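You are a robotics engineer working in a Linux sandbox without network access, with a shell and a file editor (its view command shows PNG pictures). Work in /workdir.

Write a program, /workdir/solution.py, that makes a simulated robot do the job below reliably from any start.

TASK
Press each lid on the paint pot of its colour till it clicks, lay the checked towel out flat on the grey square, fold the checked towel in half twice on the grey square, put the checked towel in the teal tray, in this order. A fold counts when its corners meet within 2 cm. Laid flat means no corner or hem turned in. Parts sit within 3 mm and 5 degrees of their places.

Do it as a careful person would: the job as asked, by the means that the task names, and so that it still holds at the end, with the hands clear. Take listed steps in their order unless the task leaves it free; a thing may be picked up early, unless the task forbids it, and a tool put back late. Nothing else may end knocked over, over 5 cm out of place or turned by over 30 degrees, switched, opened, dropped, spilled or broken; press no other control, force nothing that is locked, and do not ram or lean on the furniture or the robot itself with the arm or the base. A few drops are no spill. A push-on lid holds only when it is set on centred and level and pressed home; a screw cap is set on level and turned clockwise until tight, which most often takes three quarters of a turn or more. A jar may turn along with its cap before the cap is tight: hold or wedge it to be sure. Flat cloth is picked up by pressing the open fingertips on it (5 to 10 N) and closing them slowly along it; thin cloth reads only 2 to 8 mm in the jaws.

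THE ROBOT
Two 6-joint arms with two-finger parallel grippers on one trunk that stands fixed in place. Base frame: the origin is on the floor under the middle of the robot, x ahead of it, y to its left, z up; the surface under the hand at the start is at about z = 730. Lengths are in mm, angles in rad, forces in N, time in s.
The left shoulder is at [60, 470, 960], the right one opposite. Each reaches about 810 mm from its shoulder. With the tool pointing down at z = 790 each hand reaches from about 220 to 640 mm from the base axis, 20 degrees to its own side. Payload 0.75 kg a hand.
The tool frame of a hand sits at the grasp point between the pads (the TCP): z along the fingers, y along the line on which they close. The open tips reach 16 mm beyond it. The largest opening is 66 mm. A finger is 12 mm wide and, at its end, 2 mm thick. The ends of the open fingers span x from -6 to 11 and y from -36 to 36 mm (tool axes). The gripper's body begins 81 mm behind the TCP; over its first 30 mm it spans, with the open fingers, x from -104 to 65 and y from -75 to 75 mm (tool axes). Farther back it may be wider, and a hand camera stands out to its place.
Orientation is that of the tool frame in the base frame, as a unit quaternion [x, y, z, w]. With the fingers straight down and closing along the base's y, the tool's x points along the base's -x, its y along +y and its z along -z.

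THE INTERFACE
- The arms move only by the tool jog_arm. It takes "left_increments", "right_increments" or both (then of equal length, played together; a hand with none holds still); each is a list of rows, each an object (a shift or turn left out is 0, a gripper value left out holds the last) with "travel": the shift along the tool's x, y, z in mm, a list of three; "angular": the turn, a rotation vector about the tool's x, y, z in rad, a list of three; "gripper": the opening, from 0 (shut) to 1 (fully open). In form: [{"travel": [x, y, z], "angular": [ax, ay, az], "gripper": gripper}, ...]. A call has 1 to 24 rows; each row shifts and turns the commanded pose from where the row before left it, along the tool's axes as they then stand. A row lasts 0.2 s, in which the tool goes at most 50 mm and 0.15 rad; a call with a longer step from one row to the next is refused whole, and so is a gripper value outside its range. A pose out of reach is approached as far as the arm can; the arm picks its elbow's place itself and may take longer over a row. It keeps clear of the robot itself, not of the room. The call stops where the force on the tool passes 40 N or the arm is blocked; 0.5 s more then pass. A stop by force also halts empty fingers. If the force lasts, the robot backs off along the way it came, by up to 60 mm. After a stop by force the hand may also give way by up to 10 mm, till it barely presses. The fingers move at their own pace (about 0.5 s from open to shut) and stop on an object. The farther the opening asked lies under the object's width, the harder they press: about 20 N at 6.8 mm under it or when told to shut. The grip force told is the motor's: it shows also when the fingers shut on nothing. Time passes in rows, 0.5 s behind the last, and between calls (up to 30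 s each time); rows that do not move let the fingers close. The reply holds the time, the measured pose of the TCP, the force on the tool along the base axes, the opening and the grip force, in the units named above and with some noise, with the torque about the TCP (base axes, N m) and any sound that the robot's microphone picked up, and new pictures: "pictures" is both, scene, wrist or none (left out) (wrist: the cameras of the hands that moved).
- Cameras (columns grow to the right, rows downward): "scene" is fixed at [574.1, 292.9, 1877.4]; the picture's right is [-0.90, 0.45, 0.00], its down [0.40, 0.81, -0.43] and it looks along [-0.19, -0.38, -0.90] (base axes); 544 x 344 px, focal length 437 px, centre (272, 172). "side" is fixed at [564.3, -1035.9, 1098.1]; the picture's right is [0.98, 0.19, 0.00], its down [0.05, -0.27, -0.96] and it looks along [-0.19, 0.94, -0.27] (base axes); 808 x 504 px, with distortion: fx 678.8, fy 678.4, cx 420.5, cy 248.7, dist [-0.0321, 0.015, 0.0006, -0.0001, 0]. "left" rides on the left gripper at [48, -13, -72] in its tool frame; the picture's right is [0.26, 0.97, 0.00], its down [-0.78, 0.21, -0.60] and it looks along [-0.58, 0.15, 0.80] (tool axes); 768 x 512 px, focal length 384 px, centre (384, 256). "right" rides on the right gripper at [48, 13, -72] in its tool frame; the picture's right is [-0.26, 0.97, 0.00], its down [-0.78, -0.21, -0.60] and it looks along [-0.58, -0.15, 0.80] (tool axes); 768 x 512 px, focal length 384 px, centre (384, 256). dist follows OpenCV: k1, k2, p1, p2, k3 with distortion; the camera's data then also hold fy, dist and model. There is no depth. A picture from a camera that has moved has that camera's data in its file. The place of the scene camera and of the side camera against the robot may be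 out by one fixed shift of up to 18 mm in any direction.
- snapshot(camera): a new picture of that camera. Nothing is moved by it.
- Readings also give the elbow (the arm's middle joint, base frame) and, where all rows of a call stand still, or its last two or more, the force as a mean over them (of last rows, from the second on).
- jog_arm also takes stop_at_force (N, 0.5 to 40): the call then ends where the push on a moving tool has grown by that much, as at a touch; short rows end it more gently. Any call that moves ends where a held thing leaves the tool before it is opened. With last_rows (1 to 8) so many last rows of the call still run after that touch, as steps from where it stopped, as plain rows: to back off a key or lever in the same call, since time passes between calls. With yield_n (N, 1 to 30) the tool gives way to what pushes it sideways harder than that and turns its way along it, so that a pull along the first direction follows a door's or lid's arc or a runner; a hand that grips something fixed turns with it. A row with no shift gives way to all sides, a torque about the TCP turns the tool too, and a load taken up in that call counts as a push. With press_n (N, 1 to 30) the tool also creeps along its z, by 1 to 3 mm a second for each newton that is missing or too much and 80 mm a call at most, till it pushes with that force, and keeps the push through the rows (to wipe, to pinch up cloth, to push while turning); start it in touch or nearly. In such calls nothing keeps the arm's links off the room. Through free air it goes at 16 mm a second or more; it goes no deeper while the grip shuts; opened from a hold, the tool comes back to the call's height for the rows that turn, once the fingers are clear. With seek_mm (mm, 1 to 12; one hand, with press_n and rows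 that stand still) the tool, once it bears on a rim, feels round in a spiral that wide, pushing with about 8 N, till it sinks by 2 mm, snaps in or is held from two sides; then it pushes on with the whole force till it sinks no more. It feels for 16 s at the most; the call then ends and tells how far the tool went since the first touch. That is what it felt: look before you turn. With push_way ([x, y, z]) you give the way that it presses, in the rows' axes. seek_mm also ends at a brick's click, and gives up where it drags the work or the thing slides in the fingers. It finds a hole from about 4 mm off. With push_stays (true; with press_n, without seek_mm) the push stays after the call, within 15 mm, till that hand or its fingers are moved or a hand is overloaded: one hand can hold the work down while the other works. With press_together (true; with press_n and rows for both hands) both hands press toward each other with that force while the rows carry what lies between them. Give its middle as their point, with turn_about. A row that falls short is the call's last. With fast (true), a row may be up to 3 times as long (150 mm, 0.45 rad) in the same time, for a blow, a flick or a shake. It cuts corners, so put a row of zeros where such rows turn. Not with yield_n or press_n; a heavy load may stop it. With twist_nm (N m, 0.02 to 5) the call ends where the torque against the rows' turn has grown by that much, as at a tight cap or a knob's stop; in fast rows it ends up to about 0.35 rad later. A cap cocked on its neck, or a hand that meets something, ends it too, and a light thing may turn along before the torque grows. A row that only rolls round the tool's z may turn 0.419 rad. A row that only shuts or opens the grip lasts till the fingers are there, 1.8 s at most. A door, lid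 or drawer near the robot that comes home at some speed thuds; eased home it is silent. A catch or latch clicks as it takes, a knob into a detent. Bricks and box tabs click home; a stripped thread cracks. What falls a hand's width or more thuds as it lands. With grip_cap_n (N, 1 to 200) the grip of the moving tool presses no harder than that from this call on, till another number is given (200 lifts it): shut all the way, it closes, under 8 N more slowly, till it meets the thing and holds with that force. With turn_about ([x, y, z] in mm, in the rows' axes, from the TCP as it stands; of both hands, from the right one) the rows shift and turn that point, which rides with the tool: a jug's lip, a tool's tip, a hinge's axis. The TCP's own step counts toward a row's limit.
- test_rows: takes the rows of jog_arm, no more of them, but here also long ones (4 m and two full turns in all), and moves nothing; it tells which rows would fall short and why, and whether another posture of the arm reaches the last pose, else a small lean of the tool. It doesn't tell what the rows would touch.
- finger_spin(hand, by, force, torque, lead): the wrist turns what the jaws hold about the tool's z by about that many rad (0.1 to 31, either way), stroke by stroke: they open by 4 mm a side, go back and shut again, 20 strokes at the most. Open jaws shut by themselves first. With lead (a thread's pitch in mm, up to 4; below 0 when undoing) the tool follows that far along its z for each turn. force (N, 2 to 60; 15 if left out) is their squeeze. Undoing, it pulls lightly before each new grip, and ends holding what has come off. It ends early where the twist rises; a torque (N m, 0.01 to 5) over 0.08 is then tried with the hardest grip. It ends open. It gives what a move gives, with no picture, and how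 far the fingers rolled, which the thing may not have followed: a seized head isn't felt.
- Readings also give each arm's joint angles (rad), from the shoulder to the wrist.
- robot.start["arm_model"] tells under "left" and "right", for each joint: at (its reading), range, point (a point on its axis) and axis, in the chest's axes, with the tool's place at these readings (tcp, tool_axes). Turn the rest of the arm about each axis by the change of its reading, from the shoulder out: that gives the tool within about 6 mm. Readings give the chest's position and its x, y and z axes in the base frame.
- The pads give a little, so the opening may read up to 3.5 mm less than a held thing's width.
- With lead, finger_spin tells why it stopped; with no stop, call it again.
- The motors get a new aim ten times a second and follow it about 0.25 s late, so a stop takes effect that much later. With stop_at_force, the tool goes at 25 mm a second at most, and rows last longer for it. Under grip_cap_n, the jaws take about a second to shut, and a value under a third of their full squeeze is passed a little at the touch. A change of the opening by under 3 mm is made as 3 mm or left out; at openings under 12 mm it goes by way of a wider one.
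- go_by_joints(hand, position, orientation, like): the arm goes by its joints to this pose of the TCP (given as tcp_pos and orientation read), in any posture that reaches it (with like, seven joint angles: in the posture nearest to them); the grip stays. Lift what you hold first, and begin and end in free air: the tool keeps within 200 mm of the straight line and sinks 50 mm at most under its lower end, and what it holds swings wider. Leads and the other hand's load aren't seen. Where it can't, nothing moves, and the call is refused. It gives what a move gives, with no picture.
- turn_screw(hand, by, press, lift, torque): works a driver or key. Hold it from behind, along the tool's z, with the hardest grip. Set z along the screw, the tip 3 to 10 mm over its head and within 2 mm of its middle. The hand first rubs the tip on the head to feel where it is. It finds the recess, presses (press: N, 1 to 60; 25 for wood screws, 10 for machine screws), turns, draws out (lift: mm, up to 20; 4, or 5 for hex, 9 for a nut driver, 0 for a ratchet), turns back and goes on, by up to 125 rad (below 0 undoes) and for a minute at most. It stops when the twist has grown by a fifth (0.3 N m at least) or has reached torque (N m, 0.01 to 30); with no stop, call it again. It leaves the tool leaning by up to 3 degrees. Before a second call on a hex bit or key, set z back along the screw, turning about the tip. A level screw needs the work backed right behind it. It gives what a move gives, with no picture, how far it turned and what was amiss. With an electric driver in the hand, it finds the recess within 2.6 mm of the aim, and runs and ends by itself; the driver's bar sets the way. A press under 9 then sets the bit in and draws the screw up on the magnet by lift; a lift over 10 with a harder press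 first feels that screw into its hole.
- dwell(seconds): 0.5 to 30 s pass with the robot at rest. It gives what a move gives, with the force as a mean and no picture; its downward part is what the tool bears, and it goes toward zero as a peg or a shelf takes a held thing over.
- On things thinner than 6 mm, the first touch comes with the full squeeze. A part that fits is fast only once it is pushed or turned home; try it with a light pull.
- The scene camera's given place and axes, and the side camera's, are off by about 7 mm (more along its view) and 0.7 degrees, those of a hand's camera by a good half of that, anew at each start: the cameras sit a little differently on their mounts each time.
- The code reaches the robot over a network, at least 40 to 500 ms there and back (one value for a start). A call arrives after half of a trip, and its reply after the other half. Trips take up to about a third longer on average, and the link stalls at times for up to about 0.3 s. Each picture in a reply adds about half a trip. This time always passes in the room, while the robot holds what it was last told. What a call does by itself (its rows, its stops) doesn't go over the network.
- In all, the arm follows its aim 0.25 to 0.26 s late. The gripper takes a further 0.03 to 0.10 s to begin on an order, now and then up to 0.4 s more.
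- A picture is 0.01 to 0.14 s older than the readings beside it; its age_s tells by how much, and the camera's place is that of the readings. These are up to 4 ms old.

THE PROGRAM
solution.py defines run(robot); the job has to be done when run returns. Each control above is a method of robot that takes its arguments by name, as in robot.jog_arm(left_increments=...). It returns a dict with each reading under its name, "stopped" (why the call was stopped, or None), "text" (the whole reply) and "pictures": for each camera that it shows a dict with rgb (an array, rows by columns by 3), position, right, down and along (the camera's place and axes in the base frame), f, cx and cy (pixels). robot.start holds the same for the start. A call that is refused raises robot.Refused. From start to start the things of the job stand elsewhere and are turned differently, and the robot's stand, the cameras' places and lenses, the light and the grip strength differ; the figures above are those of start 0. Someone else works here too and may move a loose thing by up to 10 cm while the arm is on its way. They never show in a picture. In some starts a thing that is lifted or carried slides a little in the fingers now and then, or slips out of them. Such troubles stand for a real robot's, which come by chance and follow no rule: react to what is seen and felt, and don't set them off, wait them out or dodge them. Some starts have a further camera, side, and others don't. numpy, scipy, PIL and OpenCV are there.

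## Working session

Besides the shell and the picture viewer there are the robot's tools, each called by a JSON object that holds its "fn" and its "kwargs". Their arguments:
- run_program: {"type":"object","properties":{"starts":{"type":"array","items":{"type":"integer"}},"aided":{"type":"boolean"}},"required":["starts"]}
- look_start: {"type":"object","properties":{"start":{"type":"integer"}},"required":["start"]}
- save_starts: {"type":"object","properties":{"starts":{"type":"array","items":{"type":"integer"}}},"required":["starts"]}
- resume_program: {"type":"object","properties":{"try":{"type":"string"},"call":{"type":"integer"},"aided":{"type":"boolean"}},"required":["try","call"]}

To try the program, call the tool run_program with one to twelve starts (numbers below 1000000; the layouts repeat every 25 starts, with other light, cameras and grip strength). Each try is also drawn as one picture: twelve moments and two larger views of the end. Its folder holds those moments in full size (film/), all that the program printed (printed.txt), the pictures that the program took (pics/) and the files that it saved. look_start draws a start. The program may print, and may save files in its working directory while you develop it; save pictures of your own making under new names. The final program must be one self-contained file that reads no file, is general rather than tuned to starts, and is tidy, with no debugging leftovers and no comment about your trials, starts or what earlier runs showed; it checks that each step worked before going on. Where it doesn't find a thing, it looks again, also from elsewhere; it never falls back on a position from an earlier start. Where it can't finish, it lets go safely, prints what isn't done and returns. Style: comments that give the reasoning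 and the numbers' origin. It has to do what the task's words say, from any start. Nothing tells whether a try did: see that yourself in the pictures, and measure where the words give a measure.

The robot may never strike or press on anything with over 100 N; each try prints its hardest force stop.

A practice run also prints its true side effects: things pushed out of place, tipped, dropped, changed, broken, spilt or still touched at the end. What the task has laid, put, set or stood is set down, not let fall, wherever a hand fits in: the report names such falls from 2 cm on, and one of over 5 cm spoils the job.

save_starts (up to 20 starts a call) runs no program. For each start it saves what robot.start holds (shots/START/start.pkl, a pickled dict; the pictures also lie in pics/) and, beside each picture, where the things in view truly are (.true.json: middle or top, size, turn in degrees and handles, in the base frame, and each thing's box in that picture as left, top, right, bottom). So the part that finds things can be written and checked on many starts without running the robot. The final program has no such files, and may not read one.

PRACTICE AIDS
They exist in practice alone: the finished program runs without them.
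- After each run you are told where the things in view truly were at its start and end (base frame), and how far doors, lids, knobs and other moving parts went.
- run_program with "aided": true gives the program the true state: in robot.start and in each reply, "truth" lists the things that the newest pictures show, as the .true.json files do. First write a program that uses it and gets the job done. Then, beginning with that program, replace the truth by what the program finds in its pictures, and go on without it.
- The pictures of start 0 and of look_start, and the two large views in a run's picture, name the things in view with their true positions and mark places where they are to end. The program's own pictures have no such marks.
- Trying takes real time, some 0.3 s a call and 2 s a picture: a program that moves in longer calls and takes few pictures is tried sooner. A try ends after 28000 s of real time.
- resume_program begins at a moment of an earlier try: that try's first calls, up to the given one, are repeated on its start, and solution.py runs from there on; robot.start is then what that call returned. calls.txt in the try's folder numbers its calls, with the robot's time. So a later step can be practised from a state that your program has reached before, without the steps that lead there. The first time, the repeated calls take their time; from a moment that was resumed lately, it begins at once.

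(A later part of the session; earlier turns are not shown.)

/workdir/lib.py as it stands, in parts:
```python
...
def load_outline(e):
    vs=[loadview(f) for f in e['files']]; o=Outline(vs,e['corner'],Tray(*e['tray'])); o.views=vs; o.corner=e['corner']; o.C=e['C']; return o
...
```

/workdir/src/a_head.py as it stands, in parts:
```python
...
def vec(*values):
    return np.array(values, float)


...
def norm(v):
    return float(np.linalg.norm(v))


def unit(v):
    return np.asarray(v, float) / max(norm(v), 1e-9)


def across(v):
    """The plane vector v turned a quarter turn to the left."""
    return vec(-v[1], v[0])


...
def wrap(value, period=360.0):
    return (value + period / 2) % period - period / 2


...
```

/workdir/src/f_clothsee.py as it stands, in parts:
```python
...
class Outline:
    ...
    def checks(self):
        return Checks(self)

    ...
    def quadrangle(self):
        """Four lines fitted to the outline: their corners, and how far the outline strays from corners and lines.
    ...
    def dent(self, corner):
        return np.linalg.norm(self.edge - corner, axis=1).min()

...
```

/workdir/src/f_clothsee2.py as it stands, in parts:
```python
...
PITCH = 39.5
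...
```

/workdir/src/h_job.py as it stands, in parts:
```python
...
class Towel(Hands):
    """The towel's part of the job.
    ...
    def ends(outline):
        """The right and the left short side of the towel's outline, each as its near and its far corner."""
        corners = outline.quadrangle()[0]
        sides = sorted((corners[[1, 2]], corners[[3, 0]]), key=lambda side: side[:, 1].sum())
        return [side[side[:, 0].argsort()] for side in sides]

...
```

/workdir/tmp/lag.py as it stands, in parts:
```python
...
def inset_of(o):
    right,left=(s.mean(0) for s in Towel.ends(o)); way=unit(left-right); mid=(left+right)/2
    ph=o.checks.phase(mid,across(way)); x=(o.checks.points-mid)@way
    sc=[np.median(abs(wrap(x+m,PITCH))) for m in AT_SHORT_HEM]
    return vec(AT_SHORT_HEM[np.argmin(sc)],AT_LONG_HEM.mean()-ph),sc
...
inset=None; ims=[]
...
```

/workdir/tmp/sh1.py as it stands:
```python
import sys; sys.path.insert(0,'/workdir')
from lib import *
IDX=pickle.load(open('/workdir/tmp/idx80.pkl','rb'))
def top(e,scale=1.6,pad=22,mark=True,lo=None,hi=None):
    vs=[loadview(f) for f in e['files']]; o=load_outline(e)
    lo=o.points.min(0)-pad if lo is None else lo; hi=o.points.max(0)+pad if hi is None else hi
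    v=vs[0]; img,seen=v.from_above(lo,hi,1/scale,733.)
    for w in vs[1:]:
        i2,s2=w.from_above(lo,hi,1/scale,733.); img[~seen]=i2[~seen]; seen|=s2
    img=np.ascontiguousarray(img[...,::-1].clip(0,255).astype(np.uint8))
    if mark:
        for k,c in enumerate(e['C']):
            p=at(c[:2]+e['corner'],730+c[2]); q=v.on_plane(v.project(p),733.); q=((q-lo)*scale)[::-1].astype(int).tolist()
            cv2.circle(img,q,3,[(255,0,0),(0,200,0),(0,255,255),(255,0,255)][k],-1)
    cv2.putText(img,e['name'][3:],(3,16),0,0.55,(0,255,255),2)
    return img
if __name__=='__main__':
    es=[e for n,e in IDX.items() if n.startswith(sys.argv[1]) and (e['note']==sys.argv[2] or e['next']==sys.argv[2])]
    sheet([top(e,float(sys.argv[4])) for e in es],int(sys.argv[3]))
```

View /workdir/tmp/m.png

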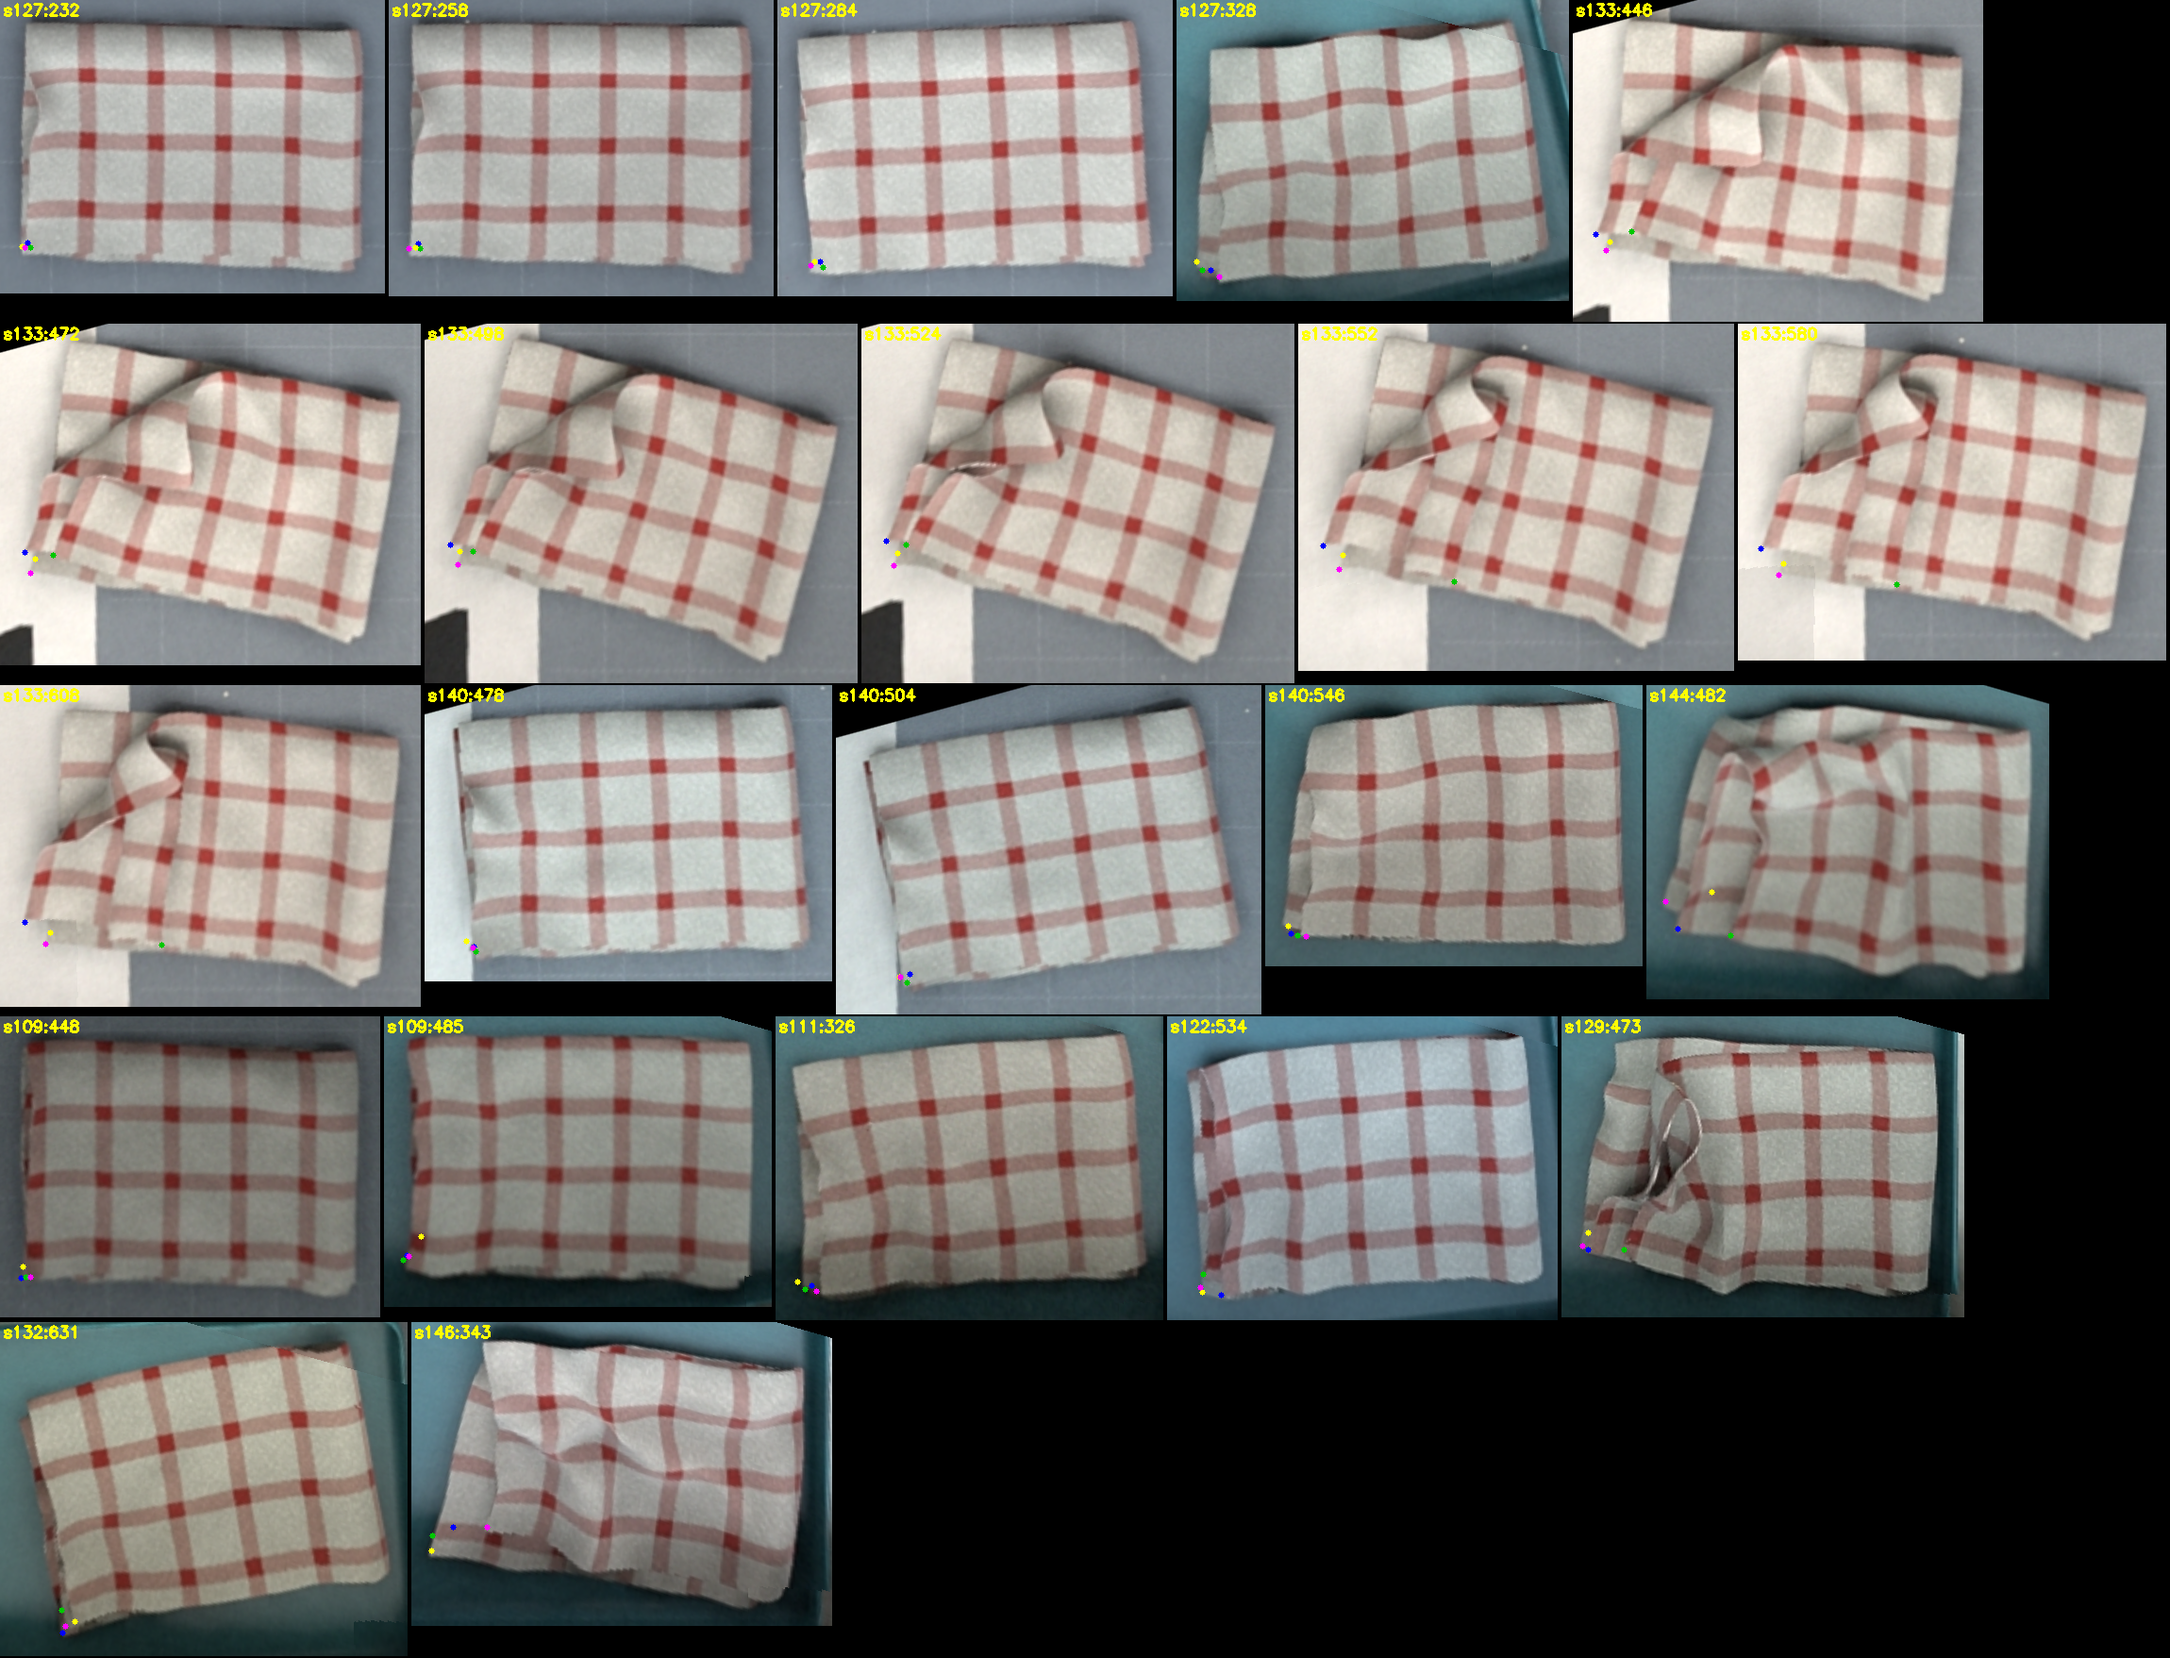

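```bash
cd /workdir && cat > tmp/lag1.py <<'E'
import sys; sys.path.insert(0,'/workdir'); sys.path.insert(0,'/workdir/tmp')
from sh1 import *
exec(open('/workdir/tmp/lag.py').read().split('def lag_of')[0].split('import *')[1])
def lagat(o,c,u,v,inset):
    P=(o.checks.points-c)@np.array([u,v]).T
    P=P[(P[:,0]>33)&(P[:,1]<110)]; P=P[np.linalg.norm(P,axis=1).argsort()]
    ph=np.exp(2j*np.pi*(P-inset)/PITCH)
    return wrap(np.angle(ph[:3].mean(0))*PITCH/2/np.pi-12,PITCH)+12
for n,e in IDX.items():
    if e['next']=='fold':
        o=load_outline(e); inset,sc=inset_of(o); C=e['C']
        if sys.argv[1]=='f':
            cs=o.quadrangle()[0]; out=[]
            for k,c in enumerate(cs):
                u,v=(unit(cs[j]-c) for j in((k-3,k-1) if k%2==0 else (k-1,k-3)))
                ins=vec(inset[0] if u[1]<0 else 41.2-inset[0], inset[1] if v[0]>0 else 39.2-inset[1])
                P=(o.checks.points-c)@np.array([u,v]).T; P=P[(P.min(1)>3)&(P.max(1)>30)]; P=P[np.linalg.norm(P,axis=1).argsort()[:5]]
                G=ins+PITCH*np.round((P-ins)/PITCH); A=np.linalg.lstsq(np.c_[G,np.ones(len(G))],P)[0]
                # rigid fit
                z=lambda X:X[:,0]+1j*X[:,1]; g,p=z(G),z(P); r=((p-p.mean())*(g-g.mean()).conj()).sum(); r/=abs(r); t=p.mean()-r*g.mean()
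                pt=c+t.real*u+t.imag*v; j=np.linalg.norm(C[:,:2]+e['corner']-pt,axis=1).argmin()
                out.append('[%d z%2d t%4.1f | q%4.1f l%4.1f]'%(j,C[j,2],norm(C[j,:2]+e['corner']-pt),o.dent(c),o.dent(pt)))
            print(n,*out)
    if e['note']!='step1' or sys.argv[1]!='h': continue
    o=load_outline(e); C=e['C']; right,left=Towel.ends(o); cs,dent,wave=o.quadrangle(); out=[]
    if not np.isfinite(dent): continue
    off=np.linalg.norm(np.roll(cs,-1,0)-cs,axis=1)-(395,137.5,395,137.5)
    for end,other,m in((right,left,41.2-inset[0]),(left,right,inset[0])):
        c=end[1]; u=unit(other[1]-c); v=across(u)*np.sign(across(u)@(end[0]-c))
        lag=lagat(o,c,u,v,vec(m,39.2-inset[1])); Q=C[np.linalg.norm(C[:,:2]+e['corner']-c,axis=1).argsort()[:2]]
        T=np.array([[(q[:2]+e['corner']-c)@w for w in (u,v)]+[q[2]] for q in Q[np.argsort(Q[:,2])]])
        pts=o.edge[(abs((o.edge-c)@u-60)<25)]; w=np.ptp((pts-c)@v)
        out.append('lag %s w %.0f hid %.0f %s d%d |'%(lag.round().astype(int),w,2*w-lag[1]-275,T.astype(int).tolist(),norm(Q[0]-Q[1])))
    print(n,*out,off.astype(int),'%.0f %.0f'%(dent,wave))
E
python3 tmp/lag1.py f & python3 tmp/lag1.py h > tmp/h.txt; wait; cat tmp/h.txt
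```

```text
079s125:377 [0 z 1 t 5.0 | q 3.7 l 4.5] [3 z 1 t 1.8 | q 5.8 l 6.0] [2 z 2 t 1.9 | q 3.6 l 0.4] [1 z 1 t10.3 | q 5.0 l 6.7]
079s126:193 [2 z 4 t 1.7 | q 1.0 l 2.5] [1 z 8 t 4.6 | q 3.6 l 3.7] [0 z 1 t 2.0 | q 1.9 l 2.3] [3 z 1 t 3.1 | q 6.7 l 5.0]
079s127:148 [3 z 6 t 2.2 | q 1.2 l 2.0] [0 z 1 t 5.2 | q 1.3 l 6.1] [1 z 1 t 6.1 | q 6.5 l 5.7] [2 z 5 t 2.9 | q 2.8 l 0.1]
079s129:173 [3 z 9 t 6.4 | q 5.1 l 8.2] [0 z 1 t 2.7 | q 2.2 l 0.4] [1 z 1 t41.1 | q10.7 l19.4] [2 z 1 t 2.3 | q 2.2 l 2.1]
079s132:159 [3 z16 t 5.5 | q 4.9 l 5.1] [0 z 1 t 1.5 | q 0.4 l 3.9] [1 z 1 t24.7 | q15.9 l14.7] [2 z 4 t 0.7 | q 1.2 l 1.6]
079s133:333 [1 z 1 t 4.4 | q 0.7 l 4.6] [2 z 3 t 2.9 | q 2.5 l 3.4] [3 z 7 t 2.0 | q 3.9 l 0.5] [0 z 5 t 2.8 | q 3.5 l 2.0]
079s140:148 [3 z 4 t 3.6 | q 1.1 l 2.2] [0 z 1 t 3.9 | q 2.2 l 5.0] [1 z 1 t 6.0 | q 7.1 l 4.1] [2 z 1 t 7.1 | q 5.9 l 5.1]
079s140:385 [3 z 5 t 3.5 | q 0.4 l 3.2] [0 z 1 t 5.2 | q 2.8 l 5.9] [1 z 1 t 4.2 | q 5.1 l 3.5] [2 z 1 t 2.1 | q 6.5 l 1.8]
079s144:252 [1 z 1 t65.6 | q 0.5 l 4.9] [2 z 1 t58.8 | q 0.5 l 0.8] [3 z 2 t35.8 | q 1.1 l 3.6] [0 z 4 t51.0 | q 5.6 l 6.6]
079s146:128 [2 z 1 t 3.6 | q 3.1 l 6.5] [1 z 4 t 4.9 | q 1.4 l 3.4] [0 z 1 t 2.1 | q 5.3 l 2.0] [3 z 6 t 5.3 | q 9.1 l 1.8]
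080s106:278 [2 z 3 t 3.4 | q 0.7 l 0.5] [1 z 7 t 5.7 | q 2.5 l 6.2] [0 z 6 t 2.9 | q 3.4 l 1.3] [3 z 1 t30.7 | q14.7 l19.8]
080s109:370 [1 z 6 t 3.9 | q 0.7 l 2.4] [2 z 1 t 0.7 | q 1.9 l 3.7] [3 z 1 t 2.3 | q 7.7 l 4.4] [0 z 1 t 4.2 | q 6.2 l 3.7]
080s110:470 [0 z 2 t 5.4 | q 2.5 l 4.7] [3 z 8 t 4.3 | q 0.8 l 5.6] [2 z 1 t 2.1 | q 3.5 l 3.3] [1 z12 t 7.2 | q 2.2 l 0.3]
080s111:239 [3 z 2 t 2.2 | q 2.1 l 2.5] [0 z 1 t 6.7 | q 1.3 l 6.0] [1 z 3 t 7.0 | q 8.1 l 6.1] [2 z 1 t 2.4 | q 8.9 l 2.3]
080s113:297 [3 z 9 t 2.5 | q 3.2 l 5.0] [0 z 3 t 4.0 | q 1.7 l 3.7] [1 z 1 t 8.5 | q 6.0 l 7.8] [2 z 3 t 3.3 | q 3.1 l 1.0]
080s116:215 [2 z 6 t 2.3 | q 2.2 l 3.0] [1 z16 t11.3 | q 8.1 l10.2] [0 z 1 t 2.8 | q 0.2 l 3.0] [3 z 1 t 3.6 | q15.1 l 4.4]
080s116:355 [2 z 2 t 0.8 | q 1.6 l 2.3] [1 z12 t10.4 | q 6.8 l 9.5] [0 z 1 t 5.6 | q 3.7 l 6.5] [3 z 1 t 4.5 | q11.0 l 1.7]
080s122:431 [0 z 3 t 5.2 | q 2.8 l 4.0] [3 z 1 t 1.5 | q 2.1 l 5.9] [2 z 1 t 1.9 | q 1.2 l 1.8] [1 z19 t18.3 | q 6.3 l 4.5]
080s129:380 [1 z 1 t 6.3 | q 4.4 l 6.7] [2 z 8 t 3.8 | q 1.3 l 4.1] [3 z 1 t 3.1 | q 7.8 l 3.7] [0 z 5 t 4.5 | q 2.4 l 2.0]
080s132:527 [2 z 4 t 2.8 | q 1.1 l 1.7] [1 z11 t 8.0 | q 6.8 l 8.3] [0 z 1 t 3.4 | q 2.5 l 4.0] [3 z 1 t 3.8 | q 5.0 l 4.1]
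080s146:241 [3 z 7 t 3.2 | q 2.0 l 4.2] [0 z 2 t 4.3 | q 1.6 l 3.6] [1 z 1 t 5.2 | q 1.6 l 4.6] [2 z 1 t 1.8 | q 5.3 l 1.0]
080s148:248 [3 z 8 t50.2 | q 2.6 l 2.2] [0 z 1 t51.7 | q 5.9 l 3.6] [1 z 2 t36.6 | q 2.1 l 4.4] [2 z 1 t48.1 | q 3.9 l 3.5]
080s148:568 [3 z 1 t50.8 | q 2.2 l 2.7] [0 z 4 t52.5 | q 1.9 l 0.8] [1 z 1 t37.9 | q 2.4 l 6.1] [2 z 4 t46.5 | q 5.1 l 1.8]
081s116:58 [2 z 6 t 2.6 | q 1.9 l 3.0] [1 z16 t10.7 | q 7.9 l10.2] [0 z 1 t 1.8 | q 0.4 l 2.7] [3 z 1 t 3.6 | q15.3 l 4.4]
082s116:55 [2 z 6 t 2.8 | q 2.3 l 3.4] [1 z10 t 6.3 | q 5.9 l 6.6] [0 z 1 t 3.4 | q 1.7 l 0.9] [3 z 1 t 2.9 | q13.2 l 4.3]
079s125:408 lag [ 4 19] w 142 hid -9 [[2, 26, 4], [13, 16, 12]] d16 | lag [8 2] w 138 hid -1 [[4, 5, 3], [12, 4, 4]] d8 | [ 0  4 14 -1] 16 7
079s126:226 lag [-1  0] w 136 hid -3 [[14, 5, 1], [1, 2, 2]] d13 | lag [5 4] w 155 hid 32 [[16, 24, 1], [-8, 58, 1]] d42 | [ 2 -8  4 22] 21 11
079s127:181 lag [2 3] w 135 hid -7 [[5, 11, 2], [1, 14, 2]] d5 | lag [2 4] w 139 hid -2 [[4, 14, 1], [0, 11, 9]] d9 | [-2 -4  4 -2] 10 7
079s129:204 lag [5 1] w 137 hid -2 [[0, 5, 3], [29, 20, 4]] d33 | lag [1 2] w 137 hid -4 [[1, 6, 1], [10, 8, 1]] d9 | [ 0  0  8 -2] 6 3
079s132:201 lag [-1  3] w 135 hid -7 [[16, 19, 2], [0, 15, 8]] d17 | lag [2 2] w 137 hid -4 [[4, 7, 1], [3, 3, 9]] d9 | [ 1 -4  5 -3] 14 4
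079s133:375 lag [5 4] w 136 hid -7 [[2, 15, 5], [5, 9, 13]] d10 | lag [2 2] w 138 hid -1 [[5, 11, 4], [2, 5, 6]] d7 | [-2 -2  8 -3] 7 5
079s140:190 lag [-1  2] w 136 hid -5 [[0, 12, 1], [0, 10, 2]] d2 | lag [1 2] w 133 hid -12 [[5, 7, 1], [3, 11, 1]] d4 | [ 2 -4  4 -8] 8 5
079s140:427 lag [-1  2] w 136 hid -5 [[0, 9, 1], [0, 6, 2]] d3 | lag [4 4] w 134 hid -10 [[5, 15, 1], [5, 8, 3]] d7 | [ 1 -2  6 -6] 8 6
079s144:294 lag [7 3] w 131 hid -16 [[4, 9, 5], [-1, 17, 5]] d10 | lag [0 2] w 135 hid -8 [[12, 19, 5], [3, 9, 8]] d13 | [ 0 -8  7 -4] 9 5
079s146:170 lag [-1  4] w 140 hid 1 [[0, 10, 1], [-1, 8, 2]] d2 | lag [1 5] w 136 hid -7 [[1, 17, 1], [4, 13, 8]] d8 | [ 3  0  2 -7] 10 9
080s106:309 lag [0 4] w 139 hid -2 [[13, 16, 1], [1, 10, 5]] d13 | lag [11  4] w 137 hid -4 [[0, 27, 1], [27, 23, 1]] d28 | [-7 -1 10 -7] 26 12
080s109:401 lag [2 3] w 139 hid 0 [[6, 5, 2], [0, 9, 2]] d7 | lag [0 3] w 138 hid -2 [[2, 9, 1], [1, 8, 5]] d4 | [ 0 -3  2 -4] 9 8
080s110:512 lag [2 2] w 137 hid -3 [[4, 4, 1], [3, 5, 5]] d4 | lag [4 2] w 139 hid 1 [[3, 9, 1], [10, 6, 15]] d15 | [-1 -2  9  3] 6 3
080s111:270 lag [0 5] w 139 hid -3 [[1, 16, 4], [3, 15, 5]] d2 | lag [4 7] w 139 hid -5 [[3, 21, 1], [3, 13, 5]] d8 | [-10  -8   3  -3] 13 11
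080s113:341 lag [2 1] w 134 hid -8 [[5, 11, 1], [-1, 16, 1]] d8 | lag [1 4] w 138 hid -4 [[6, 11, 1], [2, 10, 10]] d9 | [-1 -5  6 -2] 12 6
080s116:246 lag [-1  2] w 137 hid -3 [[20, 24, 1], [1, 4, 5]] d28 | lag [9 5] w 141 hid 1 [[9, 13, 1], [3, 17, 1]] d7 | [-12  -1   6  -2] 17 8
080s116:386 lag [0 1] w 135 hid -7 [[20, 23, 1], [6, 1, 9]] d27 | lag [5 5] w 138 hid -3 [[2, 9, 1], [0, 15, 1]] d6 | [-3 -4  6 -6] 11 10
080s122:473 lag [3 3] w 136 hid -6 [[0, 6, 1], [0, 10, 1]] d4 | lag [-2  2] w 136 hid -5 [[2, 13, 1], [10, 18, 20]] d21 | [-2  0  3 -6] 10 6
080s129:411 lag [3 6] w 138 hid -4 [[0, 13, 1], [3, 11, 2]] d4 | lag [-3  2] w 137 hid -3 [[13, 18, 10], [2, 5, 14]] d17 | [ 0 -1  2 -4] 11 6
080s132:569 lag [0 3] w 138 hid -3 [[3, 16, 1], [1, 7, 6]] d10 | lag [3 4] w 141 hid 4 [[2, 11, 1], [4, 9, 2]] d3 | [-6 -1  5  0] 10 8
080s146:283 lag [1 2] w 135 hid -6 [[2, 8, 2], [-3, 12, 3]] d7 | lag [2 3] w 136 hid -7 [[9, 13, 1], [2, 8, 3]] d8 | [ 3 -8  6 -3] 7 7
080s148:290 lag [13  2] w 143 hid 9 [[3, 34, 1], [17, 12, 3]] d25 | lag [3 6] w 144 hid 6 [[10, 12, 1], [0, 12, 2]] d11 | [ 0 -2 14 -2] 21 17
080s148:610 lag [6 1] w 144 hid 12 [[8, 8, 1], [2, 28, 4]] d20 | lag [4 6] w 143 hid 5 [[6, 14, 1], [0, 12, 6]] d8 | [-5 -1 10 -5] 13 14
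081s116:90 lag [0 3] w 138 hid -2 [[3, 14, 1], [1, 8, 5]] d7 | lag [10  5] w 141 hid 3 [[10, 13, 1], [3, 18, 1]] d8 | [-15  -4   7  -4] 17 11
082s116:87 lag [1 3] w 136 hid -6 [[3, 13, 1], [2, 6, 4]] d7 | lag [6 4] w 141 hid 3 [[6, 13, 1], [1, 16, 1]] d5 | [-7 -1  6 -6] 14 11
```

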